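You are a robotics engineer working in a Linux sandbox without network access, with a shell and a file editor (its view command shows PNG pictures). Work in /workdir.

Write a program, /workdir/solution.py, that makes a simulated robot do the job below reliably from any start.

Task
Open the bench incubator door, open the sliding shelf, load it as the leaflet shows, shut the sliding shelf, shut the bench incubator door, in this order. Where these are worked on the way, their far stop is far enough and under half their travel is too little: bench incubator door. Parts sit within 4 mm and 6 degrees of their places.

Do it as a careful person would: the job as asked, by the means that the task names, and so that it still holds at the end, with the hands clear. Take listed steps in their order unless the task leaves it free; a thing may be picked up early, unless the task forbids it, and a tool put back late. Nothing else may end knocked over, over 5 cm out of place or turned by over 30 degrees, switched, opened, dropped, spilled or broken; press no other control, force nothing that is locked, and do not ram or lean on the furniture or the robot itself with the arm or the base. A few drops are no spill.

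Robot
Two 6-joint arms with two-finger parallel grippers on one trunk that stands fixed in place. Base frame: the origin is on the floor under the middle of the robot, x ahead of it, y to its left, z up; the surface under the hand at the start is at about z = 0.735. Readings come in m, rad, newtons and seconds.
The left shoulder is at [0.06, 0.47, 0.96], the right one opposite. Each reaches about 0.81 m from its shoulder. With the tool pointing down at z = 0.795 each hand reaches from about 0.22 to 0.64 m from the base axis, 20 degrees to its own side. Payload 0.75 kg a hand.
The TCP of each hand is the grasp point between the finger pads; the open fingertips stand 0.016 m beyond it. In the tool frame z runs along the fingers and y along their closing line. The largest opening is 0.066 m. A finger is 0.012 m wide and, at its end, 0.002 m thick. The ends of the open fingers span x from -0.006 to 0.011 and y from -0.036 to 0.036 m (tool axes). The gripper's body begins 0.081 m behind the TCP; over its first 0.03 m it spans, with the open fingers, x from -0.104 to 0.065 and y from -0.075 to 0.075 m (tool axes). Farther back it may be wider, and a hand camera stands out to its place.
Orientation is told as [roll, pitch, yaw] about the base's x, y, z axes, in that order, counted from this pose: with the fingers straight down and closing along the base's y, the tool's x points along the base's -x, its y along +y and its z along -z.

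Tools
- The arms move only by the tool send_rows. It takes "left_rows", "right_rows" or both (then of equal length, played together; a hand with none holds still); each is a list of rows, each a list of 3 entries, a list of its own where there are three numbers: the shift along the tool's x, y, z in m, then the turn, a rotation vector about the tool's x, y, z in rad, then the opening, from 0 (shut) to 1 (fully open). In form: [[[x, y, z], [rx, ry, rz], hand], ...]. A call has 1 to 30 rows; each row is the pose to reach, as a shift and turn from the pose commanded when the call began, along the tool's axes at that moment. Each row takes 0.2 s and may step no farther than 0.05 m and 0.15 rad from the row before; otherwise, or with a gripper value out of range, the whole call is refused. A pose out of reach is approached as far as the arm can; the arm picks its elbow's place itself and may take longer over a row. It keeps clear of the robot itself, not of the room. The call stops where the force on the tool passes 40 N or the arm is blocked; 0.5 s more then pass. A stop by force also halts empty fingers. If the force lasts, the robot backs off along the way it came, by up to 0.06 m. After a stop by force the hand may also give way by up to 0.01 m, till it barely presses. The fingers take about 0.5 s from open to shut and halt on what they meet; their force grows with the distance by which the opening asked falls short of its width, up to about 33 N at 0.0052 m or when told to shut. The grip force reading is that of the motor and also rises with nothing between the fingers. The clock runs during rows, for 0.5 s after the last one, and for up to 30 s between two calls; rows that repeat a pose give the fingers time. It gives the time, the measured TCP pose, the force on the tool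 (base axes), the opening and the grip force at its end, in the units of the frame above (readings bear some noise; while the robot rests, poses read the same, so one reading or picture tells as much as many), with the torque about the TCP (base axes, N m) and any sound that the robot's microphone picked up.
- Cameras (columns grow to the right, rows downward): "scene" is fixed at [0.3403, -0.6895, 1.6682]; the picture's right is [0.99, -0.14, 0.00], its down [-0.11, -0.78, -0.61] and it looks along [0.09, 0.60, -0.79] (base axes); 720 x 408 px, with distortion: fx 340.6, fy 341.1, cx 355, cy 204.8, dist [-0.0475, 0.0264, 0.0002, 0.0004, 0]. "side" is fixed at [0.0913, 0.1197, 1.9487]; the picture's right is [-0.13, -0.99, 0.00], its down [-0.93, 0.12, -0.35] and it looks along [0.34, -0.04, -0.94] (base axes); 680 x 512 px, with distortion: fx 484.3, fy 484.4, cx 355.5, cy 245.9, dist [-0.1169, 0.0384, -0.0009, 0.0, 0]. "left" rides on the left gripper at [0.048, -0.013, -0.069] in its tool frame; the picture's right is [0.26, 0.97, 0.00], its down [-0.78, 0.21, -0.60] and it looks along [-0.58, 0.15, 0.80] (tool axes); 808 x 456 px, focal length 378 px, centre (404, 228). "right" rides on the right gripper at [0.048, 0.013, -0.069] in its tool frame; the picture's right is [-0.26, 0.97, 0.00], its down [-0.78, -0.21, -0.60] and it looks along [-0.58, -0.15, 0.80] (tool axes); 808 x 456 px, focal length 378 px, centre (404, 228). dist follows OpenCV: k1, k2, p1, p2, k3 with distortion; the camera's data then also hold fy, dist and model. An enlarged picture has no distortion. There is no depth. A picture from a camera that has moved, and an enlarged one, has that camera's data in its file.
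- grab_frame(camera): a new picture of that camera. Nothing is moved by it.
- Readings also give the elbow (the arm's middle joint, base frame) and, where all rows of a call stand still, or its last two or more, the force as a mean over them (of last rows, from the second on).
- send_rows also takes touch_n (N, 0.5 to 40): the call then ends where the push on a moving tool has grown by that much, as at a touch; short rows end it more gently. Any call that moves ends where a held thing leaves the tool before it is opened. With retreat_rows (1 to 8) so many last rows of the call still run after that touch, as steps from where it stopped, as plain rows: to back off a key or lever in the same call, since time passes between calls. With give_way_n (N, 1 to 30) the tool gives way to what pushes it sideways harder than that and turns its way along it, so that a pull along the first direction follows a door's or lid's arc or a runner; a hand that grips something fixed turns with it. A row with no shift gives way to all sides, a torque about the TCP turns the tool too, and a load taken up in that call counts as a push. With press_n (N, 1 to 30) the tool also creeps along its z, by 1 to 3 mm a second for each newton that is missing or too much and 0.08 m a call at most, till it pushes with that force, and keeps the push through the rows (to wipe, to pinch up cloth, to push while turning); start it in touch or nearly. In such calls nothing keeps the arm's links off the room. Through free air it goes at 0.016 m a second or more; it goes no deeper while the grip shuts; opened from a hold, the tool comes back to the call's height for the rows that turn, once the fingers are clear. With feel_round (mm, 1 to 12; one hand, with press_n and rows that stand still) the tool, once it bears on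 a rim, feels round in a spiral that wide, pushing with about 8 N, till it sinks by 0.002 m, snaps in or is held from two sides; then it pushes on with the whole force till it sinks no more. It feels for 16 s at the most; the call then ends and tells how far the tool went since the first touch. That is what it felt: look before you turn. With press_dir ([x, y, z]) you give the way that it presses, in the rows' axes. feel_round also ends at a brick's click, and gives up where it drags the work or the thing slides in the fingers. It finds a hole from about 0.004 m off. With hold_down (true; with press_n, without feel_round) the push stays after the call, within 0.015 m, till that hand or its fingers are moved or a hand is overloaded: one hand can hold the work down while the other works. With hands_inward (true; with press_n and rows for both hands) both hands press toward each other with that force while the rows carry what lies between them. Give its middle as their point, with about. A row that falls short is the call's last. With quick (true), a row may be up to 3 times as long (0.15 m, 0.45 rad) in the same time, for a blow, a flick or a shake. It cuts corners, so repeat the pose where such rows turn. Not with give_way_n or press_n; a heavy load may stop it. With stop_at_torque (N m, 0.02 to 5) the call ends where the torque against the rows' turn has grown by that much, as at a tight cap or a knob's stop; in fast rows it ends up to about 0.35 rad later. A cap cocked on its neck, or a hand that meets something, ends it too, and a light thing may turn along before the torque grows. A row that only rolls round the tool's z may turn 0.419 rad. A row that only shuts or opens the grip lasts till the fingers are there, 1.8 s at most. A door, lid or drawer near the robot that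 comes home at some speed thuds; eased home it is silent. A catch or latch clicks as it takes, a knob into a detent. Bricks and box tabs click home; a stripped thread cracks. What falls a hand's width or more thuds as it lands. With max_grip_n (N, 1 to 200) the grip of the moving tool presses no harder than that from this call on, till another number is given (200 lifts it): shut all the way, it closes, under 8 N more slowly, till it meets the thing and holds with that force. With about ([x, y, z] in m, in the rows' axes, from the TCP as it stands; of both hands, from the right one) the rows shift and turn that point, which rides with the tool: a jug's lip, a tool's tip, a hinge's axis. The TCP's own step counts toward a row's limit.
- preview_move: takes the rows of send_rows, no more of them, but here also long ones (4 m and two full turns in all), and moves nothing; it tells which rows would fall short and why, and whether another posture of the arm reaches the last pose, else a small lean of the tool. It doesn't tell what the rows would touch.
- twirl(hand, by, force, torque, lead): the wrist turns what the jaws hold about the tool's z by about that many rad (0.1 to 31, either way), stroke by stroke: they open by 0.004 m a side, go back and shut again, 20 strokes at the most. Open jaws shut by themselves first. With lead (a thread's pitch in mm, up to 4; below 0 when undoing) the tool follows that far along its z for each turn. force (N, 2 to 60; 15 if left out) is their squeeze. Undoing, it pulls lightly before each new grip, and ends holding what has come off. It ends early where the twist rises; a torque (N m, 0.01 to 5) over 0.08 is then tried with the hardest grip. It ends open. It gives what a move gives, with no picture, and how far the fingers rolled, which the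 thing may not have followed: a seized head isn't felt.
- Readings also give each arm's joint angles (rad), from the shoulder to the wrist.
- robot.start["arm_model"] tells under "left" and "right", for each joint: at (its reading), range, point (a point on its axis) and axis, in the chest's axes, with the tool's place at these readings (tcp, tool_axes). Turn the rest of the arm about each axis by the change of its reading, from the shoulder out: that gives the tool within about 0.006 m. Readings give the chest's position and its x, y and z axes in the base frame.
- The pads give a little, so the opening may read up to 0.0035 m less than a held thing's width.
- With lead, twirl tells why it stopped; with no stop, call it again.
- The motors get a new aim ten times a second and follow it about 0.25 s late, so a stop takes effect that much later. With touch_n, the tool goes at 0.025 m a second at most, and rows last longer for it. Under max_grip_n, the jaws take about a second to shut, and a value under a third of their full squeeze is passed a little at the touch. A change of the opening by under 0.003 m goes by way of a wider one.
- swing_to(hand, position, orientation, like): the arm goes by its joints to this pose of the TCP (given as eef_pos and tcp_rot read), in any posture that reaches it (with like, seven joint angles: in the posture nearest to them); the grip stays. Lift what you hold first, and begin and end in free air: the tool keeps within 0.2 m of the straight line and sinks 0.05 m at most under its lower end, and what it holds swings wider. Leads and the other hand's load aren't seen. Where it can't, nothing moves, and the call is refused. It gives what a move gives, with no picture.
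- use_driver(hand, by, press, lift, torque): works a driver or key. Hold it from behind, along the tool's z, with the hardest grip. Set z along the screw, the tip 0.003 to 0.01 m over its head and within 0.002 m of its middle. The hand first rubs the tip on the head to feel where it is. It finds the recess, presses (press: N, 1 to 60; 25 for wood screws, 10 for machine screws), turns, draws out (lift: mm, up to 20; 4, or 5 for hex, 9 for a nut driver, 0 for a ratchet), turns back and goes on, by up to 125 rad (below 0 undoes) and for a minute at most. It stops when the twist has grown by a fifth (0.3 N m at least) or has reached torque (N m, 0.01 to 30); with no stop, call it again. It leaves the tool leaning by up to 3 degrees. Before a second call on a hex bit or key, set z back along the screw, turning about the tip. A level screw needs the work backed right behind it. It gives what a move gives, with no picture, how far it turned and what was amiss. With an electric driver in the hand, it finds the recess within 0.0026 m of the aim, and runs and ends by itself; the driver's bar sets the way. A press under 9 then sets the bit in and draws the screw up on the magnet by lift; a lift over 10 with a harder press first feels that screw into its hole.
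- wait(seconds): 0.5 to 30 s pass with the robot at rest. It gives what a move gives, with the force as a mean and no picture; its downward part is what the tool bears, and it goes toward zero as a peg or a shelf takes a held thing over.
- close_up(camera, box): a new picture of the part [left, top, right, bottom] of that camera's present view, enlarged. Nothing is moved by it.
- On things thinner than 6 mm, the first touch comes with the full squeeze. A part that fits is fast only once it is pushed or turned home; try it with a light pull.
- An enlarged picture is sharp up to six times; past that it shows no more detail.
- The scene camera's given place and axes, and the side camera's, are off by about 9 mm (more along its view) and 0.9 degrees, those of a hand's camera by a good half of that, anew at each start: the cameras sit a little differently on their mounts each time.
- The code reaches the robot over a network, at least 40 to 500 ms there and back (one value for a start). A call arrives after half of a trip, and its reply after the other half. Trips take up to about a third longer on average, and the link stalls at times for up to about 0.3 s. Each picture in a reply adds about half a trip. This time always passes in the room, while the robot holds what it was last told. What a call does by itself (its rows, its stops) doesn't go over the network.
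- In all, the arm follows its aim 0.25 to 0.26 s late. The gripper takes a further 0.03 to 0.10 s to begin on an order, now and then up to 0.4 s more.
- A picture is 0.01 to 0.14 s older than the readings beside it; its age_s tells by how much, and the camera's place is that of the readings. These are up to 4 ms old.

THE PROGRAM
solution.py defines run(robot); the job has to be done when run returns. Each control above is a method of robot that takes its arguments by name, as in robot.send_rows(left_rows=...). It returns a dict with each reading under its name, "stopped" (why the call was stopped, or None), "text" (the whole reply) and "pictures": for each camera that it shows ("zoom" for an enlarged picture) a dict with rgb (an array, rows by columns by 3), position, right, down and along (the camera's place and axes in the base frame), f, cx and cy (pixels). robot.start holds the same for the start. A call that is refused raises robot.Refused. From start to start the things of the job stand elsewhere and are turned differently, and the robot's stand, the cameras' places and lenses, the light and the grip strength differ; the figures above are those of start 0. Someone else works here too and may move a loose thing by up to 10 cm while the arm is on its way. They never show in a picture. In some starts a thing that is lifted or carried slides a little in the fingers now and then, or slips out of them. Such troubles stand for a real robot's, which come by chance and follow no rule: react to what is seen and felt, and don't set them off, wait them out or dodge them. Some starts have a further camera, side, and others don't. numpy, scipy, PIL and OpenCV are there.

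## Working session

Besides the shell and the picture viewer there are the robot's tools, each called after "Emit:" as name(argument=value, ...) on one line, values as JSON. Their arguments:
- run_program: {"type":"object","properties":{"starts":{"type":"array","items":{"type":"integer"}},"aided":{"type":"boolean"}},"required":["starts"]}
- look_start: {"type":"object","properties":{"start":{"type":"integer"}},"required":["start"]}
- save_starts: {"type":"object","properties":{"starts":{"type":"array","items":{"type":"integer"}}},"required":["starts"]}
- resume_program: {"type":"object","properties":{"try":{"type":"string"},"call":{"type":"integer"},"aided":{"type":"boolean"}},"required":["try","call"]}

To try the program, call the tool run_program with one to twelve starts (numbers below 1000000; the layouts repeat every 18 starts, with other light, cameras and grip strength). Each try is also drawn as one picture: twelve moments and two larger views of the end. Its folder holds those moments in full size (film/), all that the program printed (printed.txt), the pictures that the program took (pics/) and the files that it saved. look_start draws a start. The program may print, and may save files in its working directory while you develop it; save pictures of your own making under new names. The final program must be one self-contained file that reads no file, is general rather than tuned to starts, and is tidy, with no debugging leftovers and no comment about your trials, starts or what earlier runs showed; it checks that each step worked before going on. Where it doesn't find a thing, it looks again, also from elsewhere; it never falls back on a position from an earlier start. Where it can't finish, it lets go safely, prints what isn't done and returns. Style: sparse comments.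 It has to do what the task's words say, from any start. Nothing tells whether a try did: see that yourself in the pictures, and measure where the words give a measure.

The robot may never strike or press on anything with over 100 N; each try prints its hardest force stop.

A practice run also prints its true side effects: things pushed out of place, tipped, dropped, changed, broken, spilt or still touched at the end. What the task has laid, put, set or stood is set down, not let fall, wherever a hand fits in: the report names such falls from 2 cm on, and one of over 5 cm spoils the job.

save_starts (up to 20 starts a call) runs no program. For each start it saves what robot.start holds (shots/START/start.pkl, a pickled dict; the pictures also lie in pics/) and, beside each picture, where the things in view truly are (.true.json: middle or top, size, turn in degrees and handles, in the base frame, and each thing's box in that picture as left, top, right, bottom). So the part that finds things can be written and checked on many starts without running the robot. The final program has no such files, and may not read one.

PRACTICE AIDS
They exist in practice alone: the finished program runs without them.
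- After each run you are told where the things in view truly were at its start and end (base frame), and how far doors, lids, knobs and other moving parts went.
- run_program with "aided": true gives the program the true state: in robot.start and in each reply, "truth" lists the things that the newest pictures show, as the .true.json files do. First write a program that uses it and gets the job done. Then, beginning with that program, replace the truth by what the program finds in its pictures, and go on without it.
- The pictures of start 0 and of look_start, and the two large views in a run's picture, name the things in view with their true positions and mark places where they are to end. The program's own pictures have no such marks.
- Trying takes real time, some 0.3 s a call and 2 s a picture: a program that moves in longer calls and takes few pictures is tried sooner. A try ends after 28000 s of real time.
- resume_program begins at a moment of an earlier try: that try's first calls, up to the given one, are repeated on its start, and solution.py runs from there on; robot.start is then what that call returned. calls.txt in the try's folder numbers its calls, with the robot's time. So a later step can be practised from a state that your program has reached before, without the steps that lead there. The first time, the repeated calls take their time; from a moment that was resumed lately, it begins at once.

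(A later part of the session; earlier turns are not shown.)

Emit:
run_program(starts=[20,22,24,26,33,34,35,36,41,43], aided=true)

```text
start 20: the program ran to its end; ended at 1854 s after 901 calls; force stops 0; side effects: none; picture: runs/026_start20/film.png
truly, at the start (base frame, m): bench incubator door middle [0.498, 0.011, 0.871], turned to 0.0 degrees (shut 0.0, open 150.0); sliding shelf middle [0.628, -0.003, 0.824], slid to 0.0 (shut 0.0, open 0.235); orange-capped flask middle [0.327, 0.399, 0.772], turned -82.0 degrees; blue-capped flask middle [0.339, 0.316, 0.772], turned -88.0 degrees; orange-capped flask middle [0.324, 0.235, 0.772], turned -88.0 degrees; blue-capped flask middle [0.452, 0.393, 0.772], turned -93.0 degrees; blue-capped flask middle [0.452, 0.319, 0.772], turned -86.0 degrees; orange-capped flask middle [0.443, 0.248, 0.772], turned -88.0 degrees; dish carrier middle [0.288, -0.091, 0.752], turned -100.0 degrees; small culture dish middle [0.402, -0.231, 0.741], turned 145.0 degrees; small culture dish middle [0.334, -0.505, 0.741], turned 159.0 degrees; small culture dish middle [0.28, -0.198, 0.741], turned 67.0 degrees; small culture dish middle [0.456, -0.346, 0.741], turned 34.0 degrees; wick pan middle [0.371, 0.046, 0.747], turned 82.0 degrees; temperature logger middle [0.56, -0.271, 0.745], turned 107.0 degrees
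truly, at the end (base frame, m): bench incubator door middle [0.498, 0.011, 0.871], turned to -0.0 degrees (shut 0.0, open 150.0); sliding shelf middle [0.628, -0.003, 0.824], slid to -0.0 (shut 0.0, open 0.235); orange-capped flask middle [0.597, -0.013, 0.888], turned -90.0 degrees; blue-capped flask middle [0.597, -0.097, 0.888], turned -91.0 degrees; orange-capped flask middle [0.597, -0.013, 0.862], turned -90.0 degrees; blue-capped flask middle [0.597, -0.099, 0.836], turned -90.0 degrees; blue-capped flask middle [0.597, -0.099, 0.862], turned -90.0 degrees; orange-capped flask middle [0.597, -0.013, 0.836], turned -90.0 degrees; dish carrier middle [0.611, 0.089, 0.84], turned -90.0 degrees; small culture dish middle [0.569, 0.109, 0.835], turned -155.0 degrees; small culture dish middle [0.57, 0.067, 0.835], turned 69.0 degrees; small culture dish middle [0.652, 0.11, 0.835], turned -5.0 degrees; small culture dish middle [0.652, 0.067, 0.835], turned -55.0 degrees; wick pan middle [0.692, -0.052, 0.835], turned -90.0 degrees; temperature logger middle [0.703, 0.088, 0.833], turned -90.0 degrees; light switch rocker middle [0.45, 0.645, 1.193], turned to 7.0 degrees (shut -7.0, open 7.0)
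truly, parts that move: bench incubator door turns from 0 (shut) to 150 (open) degrees: 0 at the start, 0 to 79.8 on the way, -0 at the end; sliding shelf slides from 0 (shut) to 235 (open) mm: 0 at the start, 0 to 198.2 on the way, -0 at the end; light switch rocker turns from -7 (shut) to 7 (open) degrees: 7 at the start, 7 to 7 on the way, 7 at the end

start 22: the program ran to its end; ended at 1760 s after 883 calls; force stops 0; side effects: none; picture: runs/026_start22/film.png
truly, at the start (base frame, m): bench incubator door middle [0.498, 0.061, 0.871], turned to 0.0 degrees (shut 0.0, open 150.0); sliding shelf middle [0.628, 0.047, 0.824], slid to 0.0 (shut 0.0, open 0.235); orange-capped flask middle [0.328, 0.451, 0.772], turned -90.0 degrees; blue-capped flask middle [0.324, 0.371, 0.772], turned -94.0 degrees; orange-capped flask middle [0.324, 0.285, 0.772], turned -88.0 degrees; blue-capped flask middle [0.452, 0.455, 0.772], turned -92.0 degrees; blue-capped flask middle [0.45, 0.372, 0.772], turned 99.0 degrees; orange-capped flask middle [0.449, 0.295, 0.772], turned -93.0 degrees; dish carrier middle [0.505, -0.228, 0.752], turned 42.0 degrees; small culture dish middle [0.352, -0.025, 0.741], turned -68.0 degrees; small culture dish middle [0.411, -0.348, 0.741], turned -27.0 degrees; small culture dish middle [0.288, -0.282, 0.741], turned -40.0 degrees; small culture dish middle [0.486, -0.395, 0.741], turned 15.0 degrees; wick pan middle [0.383, 0.086, 0.747], turned -58.0 degrees; temperature logger middle [0.329, -0.396, 0.745], turned -68.0 degrees
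truly, at the end (base frame, m): bench incubator door middle [0.498, 0.061, 0.871], turned to -0.0 degrees (shut 0.0, open 150.0); sliding shelf middle [0.628, 0.047, 0.824], slid to -0.0 (shut 0.0, open 0.235); orange-capped flask middle [0.597, 0.038, 0.888], turned -90.0 degrees; blue-capped flask middle [0.597, -0.049, 0.862], turned -90.0 degrees; orange-capped flask middle [0.597, 0.037, 0.836], turned -90.0 degrees; blue-capped flask middle [0.597, -0.049, 0.836], turned -89.0 degrees; blue-capped flask middle [0.596, -0.049, 0.888], turned -90.0 degrees; orange-capped flask middle [0.597, 0.038, 0.862], turned -90.0 degrees; dish carrier middle [0.611, 0.139, 0.84], turned 90.0 degrees; small culture dish middle [0.652, 0.161, 0.835], turned 110.0 degrees; small culture dish middle [0.569, 0.118, 0.835], turned -59.0 degrees; small culture dish middle [0.571, 0.162, 0.835], turned 154.0 degrees; small culture dish middle [0.653, 0.118, 0.835], turned 90.0 degrees; wick pan middle [0.691, -0.002, 0.835], turned -90.0 degrees; temperature logger middle [0.701, 0.14, 0.833], turned 90.0 degrees; light switch rocker middle [0.45, 0.695, 1.193], turned to 7.0 degrees (shut -7.0, open 7.0)
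truly, parts that move: bench incubator door turns from 0 (shut) to 150 (open) degrees: 0 at the start, 0 to 79.6 on the way, -0 at the end; sliding shelf slides from 0 (shut) to 235 (open) mm: 0 at the start, 0 to 196.1 on the way, -0 at the end; light switch rocker turns from -7 (shut) to 7 (open) degrees: 7 at the start, 7 to 7 on the way, 7 at the end

start 24: the program ran to its end; ended at 1911 s after 887 calls; force stops 0; side effects: none; picture: runs/026_start24/film.png
truly, at the start (base frame, m): bench incubator door middle [0.498, 0.061, 0.871], turned to 0.0 degrees (shut 0.0, open 150.0); sliding shelf middle [0.628, 0.047, 0.824], slid to 0.0 (shut 0.0, open 0.235); orange-capped flask middle [0.327, 0.449, 0.772], turned -93.0 degrees; blue-capped flask middle [0.324, 0.371, 0.772], turned -94.0 degrees; orange-capped flask middle [0.304, 0.294, 0.772], turned -102.0 degrees; blue-capped flask middle [0.446, 0.451, 0.772], turned -93.0 degrees; blue-capped flask middle [0.452, 0.369, 0.772], turned -86.0 degrees; orange-capped flask middle [0.48, 0.296, 0.772], turned -95.0 degrees; dish carrier middle [0.463, 0.064, 0.752], turned -71.0 degrees; small culture dish middle [0.368, -0.074, 0.741], turned -3.0 degrees; small culture dish middle [0.541, -0.282, 0.741], turned 65.0 degrees; small culture dish middle [0.593, -0.17, 0.741], turned -50.0 degrees; small culture dish middle [0.298, -0.4, 0.741], turned -136.0 degrees; wick pan middle [0.459, -0.166, 0.747], turned -171.0 degrees; temperature logger middle [0.363, -0.307, 0.745], turned -48.0 degrees
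truly, at the end (base frame, m): bench incubator door middle [0.498, 0.061, 0.871], turned to -0.0 degrees (shut 0.0, open 150.0); sliding shelf middle [0.628, 0.047, 0.824], slid to -0.0 (shut 0.0, open 0.235); orange-capped flask middle [0.597, 0.037, 0.888], turned -90.0 degrees; blue-capped flask middle [0.597, -0.049, 0.862], turned -90.0 degrees; orange-capped flask middle [0.597, 0.037, 0.836], turned -90.0 degrees; blue-capped flask middle [0.597, -0.049, 0.836], turned -90.0 degrees; blue-capped flask middle [0.596, -0.049, 0.888], turned -90.0 degrees; orange-capped flask middle [0.597, 0.037, 0.862], turned -90.0 degrees; dish carrier middle [0.609, 0.14, 0.84], turned -90.0 degrees; small culture dish middle [0.65, 0.161, 0.835], turned 25.0 degrees; small culture dish middle [0.568, 0.161, 0.835], turned -171.0 degrees; small culture dish middle [0.65, 0.119, 0.835], turned -78.0 degrees; wick pan middle [0.691, -0.001, 0.835], turned 90.0 degrees; temperature logger middle [0.701, 0.139, 0.833], turned 90.0 degrees; light switch rocker middle [0.45, 0.695, 1.193], turned to 7.0 degrees (shut -7.0, open 7.0)
truly, parts that move: bench incubator door turns from 0 (shut) to 150 (open) degrees: 0 at the start, 0 to 79.6 on the way, -0 at the end; sliding shelf slides from 0 (shut) to 235 (open) mm: 0 at the start, 0 to 195.5 on the way, -0 at the end; light switch rocker turns from -7 (shut) to 7 (open) degrees: 7 at the start, 7 to 7 on the way, 7 at the end

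start 26: the program ran to its end; ended at 2148 s after 871 calls; force stops 1, the hardest at 40 N; side effects: none; picture: runs/026_start26/film.png
truly, at the start (base frame, m): bench incubator door middle [0.498, 0.011, 0.871], turned to 0.0 degrees (shut 0.0, open 150.0); sliding shelf middle [0.628, -0.003, 0.824], slid to 0.0 (shut 0.0, open 0.235); orange-capped flask middle [0.323, 0.405, 0.772], turned -87.0 degrees; blue-capped flask middle [0.325, 0.307, 0.772], turned -92.0 degrees; orange-capped flask middle [0.323, 0.235, 0.772], turned -88.0 degrees; blue-capped flask middle [0.437, 0.395, 0.772], turned -92.0 degrees; blue-capped flask middle [0.44, 0.315, 0.772], turned -79.0 degrees; orange-capped flask middle [0.446, 0.225, 0.772], turned -94.0 degrees; dish carrier middle [0.289, -0.263, 0.752], turned -77.0 degrees; small culture dish middle [0.384, 0.036, 0.741], turned -61.0 degrees; small culture dish middle [0.277, -0.493, 0.741], turned -117.0 degrees; small culture dish middle [0.315, -0.049, 0.741], turned 170.0 degrees; small culture dish middle [0.314, -0.125, 0.741], turned 1.0 degrees; wick pan middle [0.481, -0.319, 0.747], turned -162.0 degrees; temperature logger middle [0.47, -0.22, 0.745], turned 161.0 degrees
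truly, at the end (base frame, m): bench incubator door middle [0.498, 0.011, 0.871], turned to -0.0 degrees (shut 0.0, open 150.0); sliding shelf middle [0.628, -0.003, 0.824], slid to -0.0 (shut 0.0, open 0.235); orange-capped flask middle [0.597, -0.013, 0.888], turned -90.0 degrees; blue-capped flask middle [0.596, -0.098, 0.862], turned -91.0 degrees; orange-capped flask middle [0.597, -0.012, 0.836], turned -90.0 degrees; blue-capped flask middle [0.597, -0.098, 0.836], turned -90.0 degrees; blue-capped flask middle [0.597, -0.097, 0.888], turned -90.0 degrees; orange-capped flask middle [0.597, -0.013, 0.862], turned -90.0 degrees; dish carrier middle [0.61, 0.089, 0.84], turned 90.0 degrees; small culture dish middle [0.569, 0.067, 0.835], turned -92.0 degrees; small culture dish middle [0.569, 0.111, 0.835], turned -72.0 degrees; small culture dish middle [0.651, 0.068, 0.835], turned 79.0 degrees; small culture dish middle [0.652, 0.111, 0.835], turned -105.0 degrees; wick pan middle [0.692, -0.051, 0.835], turned 90.0 degrees; temperature logger middle [0.702, 0.09, 0.833], turned -90.0 degrees; light switch rocker middle [0.45, 0.645, 1.193], turned to 7.0 degrees (shut -7.0, open 7.0)
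truly, parts that move: bench incubator door turns from 0 (shut) to 150 (open) degrees: 0 at the start, 0 to 79.5 on the way, -0 at the end; sliding shelf slides from 0 (shut) to 235 (open) mm: 0 at the start, 0 to 194.3 on the way, -0 at the end; light switch rocker turns from -7 (shut) to 7 (open) degrees: 7 at the start, 7 to 7 on the way, 7 at the end

start 33: the program ran to its end; ended at 1701 s after 846 calls; force stops 1, the hardest at 40 N; side effects: none; picture: runs/026_start33/film.png
truly, at the start (base frame, m): bench incubator door middle [0.498, 0.011, 0.871], turned to 0.0 degrees (shut 0.0, open 150.0); sliding shelf middle [0.628, -0.003, 0.824], slid to 0.0 (shut 0.0, open 0.235); orange-capped flask middle [0.331, 0.411, 0.772], turned 106.0 degrees; blue-capped flask middle [0.324, 0.321, 0.772], turned -94.0 degrees; orange-capped flask middle [0.324, 0.235, 0.772], turned -88.0 degrees; blue-capped flask middle [0.448, 0.399, 0.772], turned -93.0 degrees; blue-capped flask middle [0.445, 0.316, 0.772], turned -78.0 degrees; orange-capped flask middle [0.459, 0.238, 0.772], turned -88.0 degrees; dish carrier middle [0.325, -0.242, 0.752], turned -79.0 degrees; small culture dish middle [0.49, -0.418, 0.741], turned -63.0 degrees; small culture dish middle [0.369, -0.371, 0.741], turned -126.0 degrees; small culture dish middle [0.42, -0.518, 0.741], turned 0.0 degrees; small culture dish middle [0.44, -0.142, 0.741], turned 171.0 degrees; wick pan middle [0.486, -0.274, 0.747], turned 75.0 degrees; temperature logger middle [0.321, -0.03, 0.745], turned -64.0 degrees
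truly, at the end (base frame, m): bench incubator door middle [0.498, 0.011, 0.871], turned to 0.0 degrees (shut 0.0, open 150.0); sliding shelf middle [0.628, -0.003, 0.824], slid to -0.0 (shut 0.0, open 0.235); orange-capped flask middle [0.596, -0.013, 0.862], turned -90.0 degrees; blue-capped flask middle [0.596, -0.099, 0.862], turned -90.0 degrees; orange-capped flask middle [0.597, -0.013, 0.888], turned -90.0 degrees; blue-capped flask middle [0.597, -0.098, 0.836], turned -89.0 degrees; blue-capped flask middle [0.596, -0.099, 0.888], turned -90.0 degrees; orange-capped flask middle [0.596, -0.013, 0.836], turned -90.0 degrees; dish carrier middle [0.609, 0.09, 0.84], turned 90.0 degrees; small culture dish middle [0.567, 0.112, 0.835], turned 56.0 degrees; small culture dish middle [0.65, 0.068, 0.835], turned 69.0 degrees; small culture dish middle [0.567, 0.068, 0.835], turned 89.0 degrees; small culture dish middle [0.65, 0.111, 0.835], turned 138.0 degrees; wick pan middle [0.691, -0.051, 0.835], turned 90.0 degrees; temperature logger middle [0.703, 0.09, 0.833], turned 90.0 degrees; light switch rocker middle [0.45, 0.645, 1.193], turned to 7.0 degrees (shut -7.0, open 7.0)
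truly, parts that move: bench incubator door turns from 0 (shut) to 150 (open) degrees: 0 at the start, 0 to 79.8 on the way, 0 at the end; sliding shelf slides from 0 (shut) to 235 (open) mm: 0 at the start, 0 to 198 on the way, -0 at the end; light switch rocker turns from -7 (shut) to 7 (open) degrees: 7 at the start, 7 to 7 on the way, 7 at the end

start 34: the program ran to its end; ended at 1946 s after 846 calls; force stops 0; side effects: none; picture: runs/026_start34/film.png
truly, at the start (base frame, m): bench incubator door middle [0.498, 0.011, 0.871], turned to 0.0 degrees (shut 0.0, open 150.0); sliding shelf middle [0.628, -0.003, 0.824], slid to 0.0 (shut 0.0, open 0.235); orange-capped flask middle [0.324, 0.404, 0.772], turned -87.0 degrees; blue-capped flask middle [0.332, 0.318, 0.772], turned -106.0 degrees; orange-capped flask middle [0.339, 0.233, 0.772], turned -96.0 degrees; blue-capped flask middle [0.442, 0.405, 0.772], turned -91.0 degrees; blue-capped flask middle [0.452, 0.325, 0.772], turned -84.0 degrees; orange-capped flask middle [0.453, 0.245, 0.772], turned -94.0 degrees; dish carrier middle [0.349, -0.07, 0.752], turned -177.0 degrees; small culture dish middle [0.575, -0.325, 0.741], turned -36.0 degrees; small culture dish middle [0.579, -0.227, 0.741], turned -50.0 degrees; small culture dish middle [0.455, -0.338, 0.741], turned 146.0 degrees; small culture dish middle [0.309, -0.5, 0.741], turned 104.0 degrees; wick pan middle [0.418, 0.095, 0.747], turned -160.0 degrees; temperature logger middle [0.485, -0.062, 0.745], turned -102.0 degrees
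truly, at the end (base frame, m): bench incubator door middle [0.498, 0.011, 0.871], turned to 0.0 degrees (shut 0.0, open 150.0); sliding shelf middle [0.628, -0.003, 0.824], slid to 0.0 (shut 0.0, open 0.235); orange-capped flask middle [0.596, -0.011, 0.888], turned -91.0 degrees; blue-capped flask middle [0.596, -0.098, 0.862], turned -90.0 degrees; orange-capped flask middle [0.597, -0.013, 0.836], turned -90.0 degrees; blue-capped flask middle [0.597, -0.099, 0.836], turned -90.0 degrees; blue-capped flask middle [0.597, -0.098, 0.888], turned -90.0 degrees; orange-capped flask middle [0.597, -0.012, 0.862], turned -90.0 degrees; dish carrier middle [0.611, 0.089, 0.84], turned 90.0 degrees; small culture dish middle [0.652, 0.067, 0.835], turned 144.0 degrees; small culture dish middle [0.569, 0.068, 0.835], turned -97.0 degrees; small culture dish middle [0.653, 0.11, 0.835], turned 25.0 degrees; small culture dish middle [0.569, 0.111, 0.835], turned 14.0 degrees; wick pan middle [0.693, -0.051, 0.835], turned -90.0 degrees; temperature logger middle [0.703, 0.089, 0.833], turned -90.0 degrees; light switch rocker middle [0.45, 0.645, 1.193], turned to 7.0 degrees (shut -7.0, open 7.0)
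truly, parts that move: bench incubator door turns from 0 (shut) to 150 (open) degrees: 0 at the start, 0 to 79.6 on the way, 0 at the end; sliding shelf slides from 0 (shut) to 235 (open) mm: 0 at the start, 0 to 195.2 on the way, 0 at the end; light switch rocker turns from -7 (shut) to 7 (open) degrees: 7 at the start, 7 to 7 on the way, 7 at the end

start 35: the program ran to its end; ended at 2292 s after 1097 calls; force stops 0; side effects: none; picture: runs/026_start35/film.png
truly, at the start (base frame, m): bench incubator door middle [0.498, 0.061, 0.871], turned to 0.0 degrees (shut 0.0, open 150.0); sliding shelf middle [0.628, 0.047, 0.824], slid to 0.0 (shut 0.0, open 0.235); orange-capped flask middle [0.338, 0.448, 0.772], turned -90.0 degrees; blue-capped flask middle [0.31, 0.366, 0.772], turned 94.0 degrees; orange-capped flask middle [0.324, 0.285, 0.772], turned -88.0 degrees; blue-capped flask middle [0.452, 0.455, 0.772], turned -92.0 degrees; blue-capped flask middle [0.451, 0.375, 0.772], turned -93.0 degrees; orange-capped flask middle [0.442, 0.304, 0.772], turned -86.0 degrees; dish carrier middle [0.414, -0.124, 0.752], turned -111.0 degrees; small culture dish middle [0.36, 0.1, 0.741], turned 8.0 degrees; small culture dish middle [0.516, -0.258, 0.741], turned -76.0 degrees; small culture dish middle [0.441, -0.247, 0.741], turned -126.0 degrees; small culture dish middle [0.353, 0.014, 0.741], turned -44.0 degrees; wick pan middle [0.468, 0.029, 0.747], turned 124.0 degrees; temperature logger middle [0.394, -0.323, 0.745], turned 8.0 degrees
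truly, at the end (base frame, m): bench incubator door middle [0.498, 0.061, 0.871], turned to -0.0 degrees (shut 0.0, open 150.0); sliding shelf middle [0.628, 0.047, 0.824], slid to -0.0 (shut 0.0, open 0.235); orange-capped flask middle [0.597, 0.038, 0.888], turned -90.0 degrees; blue-capped flask middle [0.597, -0.049, 0.862], turned -90.0 degrees; orange-capped flask middle [0.597, 0.038, 0.836], turned -90.0 degrees; blue-capped flask middle [0.596, -0.048, 0.836], turned -90.0 degrees; blue-capped flask middle [0.596, -0.048, 0.888], turned -90.0 degrees; orange-capped flask middle [0.596, 0.037, 0.862], turned -90.0 degrees; dish carrier middle [0.609, 0.14, 0.84], turned -90.0 degrees; small culture dish middle [0.65, 0.117, 0.835], turned -100.0 degrees; small culture dish middle [0.567, 0.162, 0.835], turned 85.0 degrees; small culture dish middle [0.567, 0.118, 0.835], turned -156.0 degrees; wick pan middle [0.692, -0.003, 0.835], turned -90.0 degrees; light switch rocker middle [0.45, 0.695, 1.193], turned to 7.0 degrees (shut -7.0, open 7.0)
truly, parts that move: bench incubator door turns from 0 (shut) to 150 (open) degrees: 0 at the start, 0 to 79.6 on the way, -0 at the end; sliding shelf slides from 0 (shut) to 235 (open) mm: 0 at the start, 0 to 194.6 on the way, -0 at the end; light switch rocker turns from -7 (shut) to 7 (open) degrees: 7 at the start, 7 to 7 on the way, 7 at the end

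start 36: the program ran to its end; ended at 1958 s after 855 calls; force stops 0; side effects: none; picture: runs/026_start36/film.png
truly, at the start (base frame, m): bench incubator door middle [0.498, 0.061, 0.871], turned to 0.0 degrees (shut 0.0, open 150.0); sliding shelf middle [0.628, 0.047, 0.824], slid to 0.0 (shut 0.0, open 0.235); orange-capped flask middle [0.324, 0.454, 0.772], turned -87.0 degrees; blue-capped flask middle [0.328, 0.37, 0.772], turned -99.0 degrees; orange-capped flask middle [0.32, 0.289, 0.772], turned -87.0 degrees; blue-capped flask middle [0.456, 0.45, 0.772], turned -93.0 degrees; blue-capped flask middle [0.45, 0.358, 0.772], turned -83.0 degrees; orange-capped flask middle [0.451, 0.285, 0.772], turned -90.0 degrees; dish carrier middle [0.42, 0.028, 0.752], turned -25.0 degrees; small culture dish middle [0.272, -0.085, 0.741], turned 65.0 degrees; small culture dish middle [0.379, -0.364, 0.741], turned 80.0 degrees; small culture dish middle [0.301, 0.07, 0.741], turned 87.0 degrees; small culture dish middle [0.276, -0.324, 0.741], turned 25.0 degrees; wick pan middle [0.494, -0.254, 0.747], turned -172.0 degrees; temperature logger middle [0.423, -0.456, 0.745], turned -116.0 degrees
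truly, at the end (base frame, m): bench incubator door middle [0.498, 0.061, 0.871], turned to 0.0 degrees (shut 0.0, open 150.0); sliding shelf middle [0.628, 0.047, 0.824], slid to -0.0 (shut 0.0, open 0.235); orange-capped flask middle [0.596, 0.039, 0.888], turned -90.0 degrees; blue-capped flask middle [0.596, -0.048, 0.862], turned -90.0 degrees; orange-capped flask middle [0.596, 0.037, 0.836], turned -90.0 degrees; blue-capped flask middle [0.596, -0.049, 0.836], turned -90.0 degrees; blue-capped flask middle [0.596, -0.048, 0.888], turned -90.0 degrees; orange-capped flask middle [0.596, 0.038, 0.862], turned -90.0 degrees; dish carrier middle [0.609, 0.14, 0.84], turned -90.0 degrees; small culture dish middle [0.65, 0.118, 0.835], turned -175.0 degrees; small culture dish middle [0.567, 0.162, 0.835], turned 170.0 degrees; small culture dish middle [0.65, 0.162, 0.835], turned 87.0 degrees; small culture dish middle [0.567, 0.118, 0.835], turned -20.0 degrees; wick pan middle [0.691, -0.003, 0.835], turned 90.0 degrees; temperature logger middle [0.702, 0.138, 0.833], turned -90.0 degrees; light switch rocker middle [0.45, 0.695, 1.193], turned to 7.0 degrees (shut -7.0, open 7.0)
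truly, parts that move: bench incubator door turns from 0 (shut) to 150 (open) degrees: 0 at the start, 0 to 79.6 on the way, 0 at the end; sliding shelf slides from 0 (shut) to 235 (open) mm: 0 at the start, 0 to 195.5 on the way, -0 at the end; light switch rocker turns from -7 (shut) to 7 (open) degrees: 7 at the start, 7 to 7 on the way, 7 at the end

start 41: the program ran to its end; ended at 2321 s after 958 calls; force stops 0; side effects: none; picture: runs/026_start41/film.png
truly, at the start (base frame, m): bench incubator door middle [0.498, 0.011, 0.871], turned to 0.0 degrees (shut 0.0, open 150.0); sliding shelf middle [0.628, -0.003, 0.824], slid to 0.0 (shut 0.0, open 0.235); orange-capped flask middle [0.337, 0.39, 0.772], turned -90.0 degrees; blue-capped flask middle [0.334, 0.309, 0.772], turned -94.0 degrees; orange-capped flask middle [0.324, 0.235, 0.772], turned -88.0 degrees; blue-capped flask middle [0.452, 0.405, 0.772], turned -92.0 degrees; blue-capped flask middle [0.448, 0.307, 0.772], turned -92.0 degrees; orange-capped flask middle [0.451, 0.235, 0.772], turned -90.0 degrees; dish carrier middle [0.437, -0.016, 0.752], turned 164.0 degrees; small culture dish middle [0.385, -0.309, 0.741], turned -38.0 degrees; small culture dish middle [0.467, -0.201, 0.741], turned -27.0 degrees; small culture dish middle [0.313, -0.168, 0.741], turned -2.0 degrees; small culture dish middle [0.548, -0.421, 0.741], turned 103.0 degrees; wick pan middle [0.366, -0.442, 0.747], turned 119.0 degrees; temperature logger middle [0.265, -0.552, 0.745], turned -120.0 degrees
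truly, at the end (base frame, m): bench incubator door middle [0.498, 0.011, 0.871], turned to -0.0 degrees (shut 0.0, open 150.0); sliding shelf middle [0.628, -0.003, 0.824], slid to 0.0004 (shut 0.0, open 0.235); orange-capped flask middle [0.595, -0.011, 0.888], turned -90.0 degrees; blue-capped flask middle [0.596, -0.098, 0.888], turned -92.0 degrees; orange-capped flask middle [0.595, -0.011, 0.862], turned -90.0 degrees; blue-capped flask middle [0.596, -0.098, 0.836], turned -90.0 degrees; blue-capped flask middle [0.596, -0.098, 0.862], turned -91.0 degrees; orange-capped flask middle [0.595, -0.011, 0.836], turned -90.0 degrees; dish carrier middle [0.609, 0.09, 0.84], turned 90.0 degrees; small culture dish middle [0.649, 0.068, 0.835], turned -117.0 degrees; small culture dish middle [0.649, 0.112, 0.835], turned -44.0 degrees; small culture dish middle [0.568, 0.111, 0.835], turned -162.0 degrees; wick pan middle [0.692, -0.051, 0.835], turned 90.0 degrees; temperature logger middle [0.701, 0.089, 0.833], turned -91.0 degrees; light switch rocker middle [0.45, 0.645, 1.193], turned to 7.0 degrees (shut -7.0, open 7.0)
truly, parts that move: bench incubator door turns from 0 (shut) to 150 (open) degrees: 0 at the start, 0 to 79.7 on the way, -0 at the end; sliding shelf slides from 0 (shut) to 235 (open) mm: 0 at the start, 0 to 197 on the way, 0.4 at the end; light switch rocker turns from -7 (shut) to 7 (open) degrees: 7 at the start, 7 to 7 on the way, 7 at the end

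start 43: the program ran to its end; ended at 2139 s after 949 calls; force stops 0; side effects: none; picture: runs/026_start43/film.png
truly, at the start (base frame, m): bench incubator door middle [0.498, 0.061, 0.871], turned to 0.0 degrees (shut 0.0, open 150.0); sliding shelf middle [0.628, 0.047, 0.824], slid to 0.0 (shut 0.0, open 0.235); orange-capped flask middle [0.349, 0.449, 0.772], turned -90.0 degrees; blue-capped flask middle [0.324, 0.364, 0.772], turned -88.0 degrees; orange-capped flask middle [0.331, 0.29, 0.772], turned -86.0 degrees; blue-capped flask middle [0.461, 0.465, 0.772], turned 173.0 degrees; blue-capped flask middle [0.455, 0.355, 0.772], turned -89.0 degrees; orange-capped flask middle [0.451, 0.285, 0.772], turned -90.0 degrees; dish carrier middle [0.284, -0.169, 0.752], turned -160.0 degrees; small culture dish middle [0.433, -0.466, 0.741], turned 166.0 degrees; small culture dish middle [0.26, -0.382, 0.741], turned 90.0 degrees; small culture dish middle [0.368, -0.356, 0.741], turned -48.0 degrees; small culture dish middle [0.48, -0.142, 0.741], turned 168.0 degrees; wick pan middle [0.453, -0.247, 0.747], turned 170.0 degrees; temperature logger middle [0.41, -0.103, 0.745], turned 150.0 degrees
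truly, at the end (base frame, m): bench incubator door middle [0.498, 0.061, 0.871], turned to 0.0 degrees (shut 0.0, open 150.0); sliding shelf middle [0.628, 0.047, 0.824], slid to -0.0 (shut 0.0, open 0.235); orange-capped flask middle [0.597, 0.039, 0.888], turned -90.0 degrees; blue-capped flask middle [0.596, -0.049, 0.862], turned -90.0 degrees; orange-capped flask middle [0.596, 0.039, 0.836], turned -90.0 degrees; blue-capped flask middle [0.596, -0.049, 0.888], turned -90.0 degrees; blue-capped flask middle [0.596, -0.049, 0.836], turned -90.0 degrees; orange-capped flask middle [0.597, 0.039, 0.862], turned -90.0 degrees; dish carrier middle [0.609, 0.14, 0.84], turned 90.0 degrees; small culture dish middle [0.568, 0.119, 0.835], turned 166.0 degrees; small culture dish middle [0.651, 0.162, 0.835], turned -152.0 degrees; wick pan middle [0.692, -0.001, 0.835], turned -90.0 degrees; temperature logger middle [0.702, 0.14, 0.833], turned -90.0 degrees; light switch rocker middle [0.45, 0.695, 1.193], turned to 7.0 degrees (shut -7.0, open 7.0)
truly, parts that move: bench incubator door turns from 0 (shut) to 150 (open) degrees: 0 at the start, 0 to 79.7 on the way, 0 at the end; sliding shelf slides from 0 (shut) to 235 (open) mm: 0 at the start, 0 to 197.2 on the way, -0 at the end; light switch rocker turns from -7 (shut) to 7 (open) degrees: 7 at the start, 7 to 7 on the way, 7 at the end
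```

```bash
cd /workdir && ls && wc -l src/*.py && cat mk.sh lg && ls runs 2>/dev/null | tail -15
```

```text
ed.py
exp
lg
mk.sh
mont.py
pics
runs
shots
solution.py
src
start0
tr.py
v
   318 src/a_arm.py
    85 src/b_solid.py
   213 src/c_vision.py
   125 src/d_calib.py
   181 src/e_scene.py
    91 src/f_find.py
   361 src/g_plan.py
   236 src/h_hand.py
   393 src/i_job.py
    78 src/z_dev.py
  2081 total
#!/bin/bash
# mk.sh [extra.py | 'python line' ...] : builds the development solution
cd /workdir; cat src/*.py > solution.py
for f in "$@"; do if [ -f "$f" ]; then cat "$f" >> solution.py; else echo "$f" >> solution.py; fi; done
python3 -m py_compile solution.py && rm -rf __pycache__
#!/bin/bash
# lg RUNDIR : compact log
grep -v '^  File\|^    [a-z~^]\|^Traceback\|^      *[~^]' /workdir/runs/$1/dbg.txt | sed 's/  */ /g; s/array//g; s/\[ /[/g; s/ \]/]/g'
024_start8
025_start1
025_start2
025_start3
025_start6
026_start20
026_start22
026_start24
026_start26
026_start33
026_start34
026_start35
026_start36
026_start41
026_start43
```

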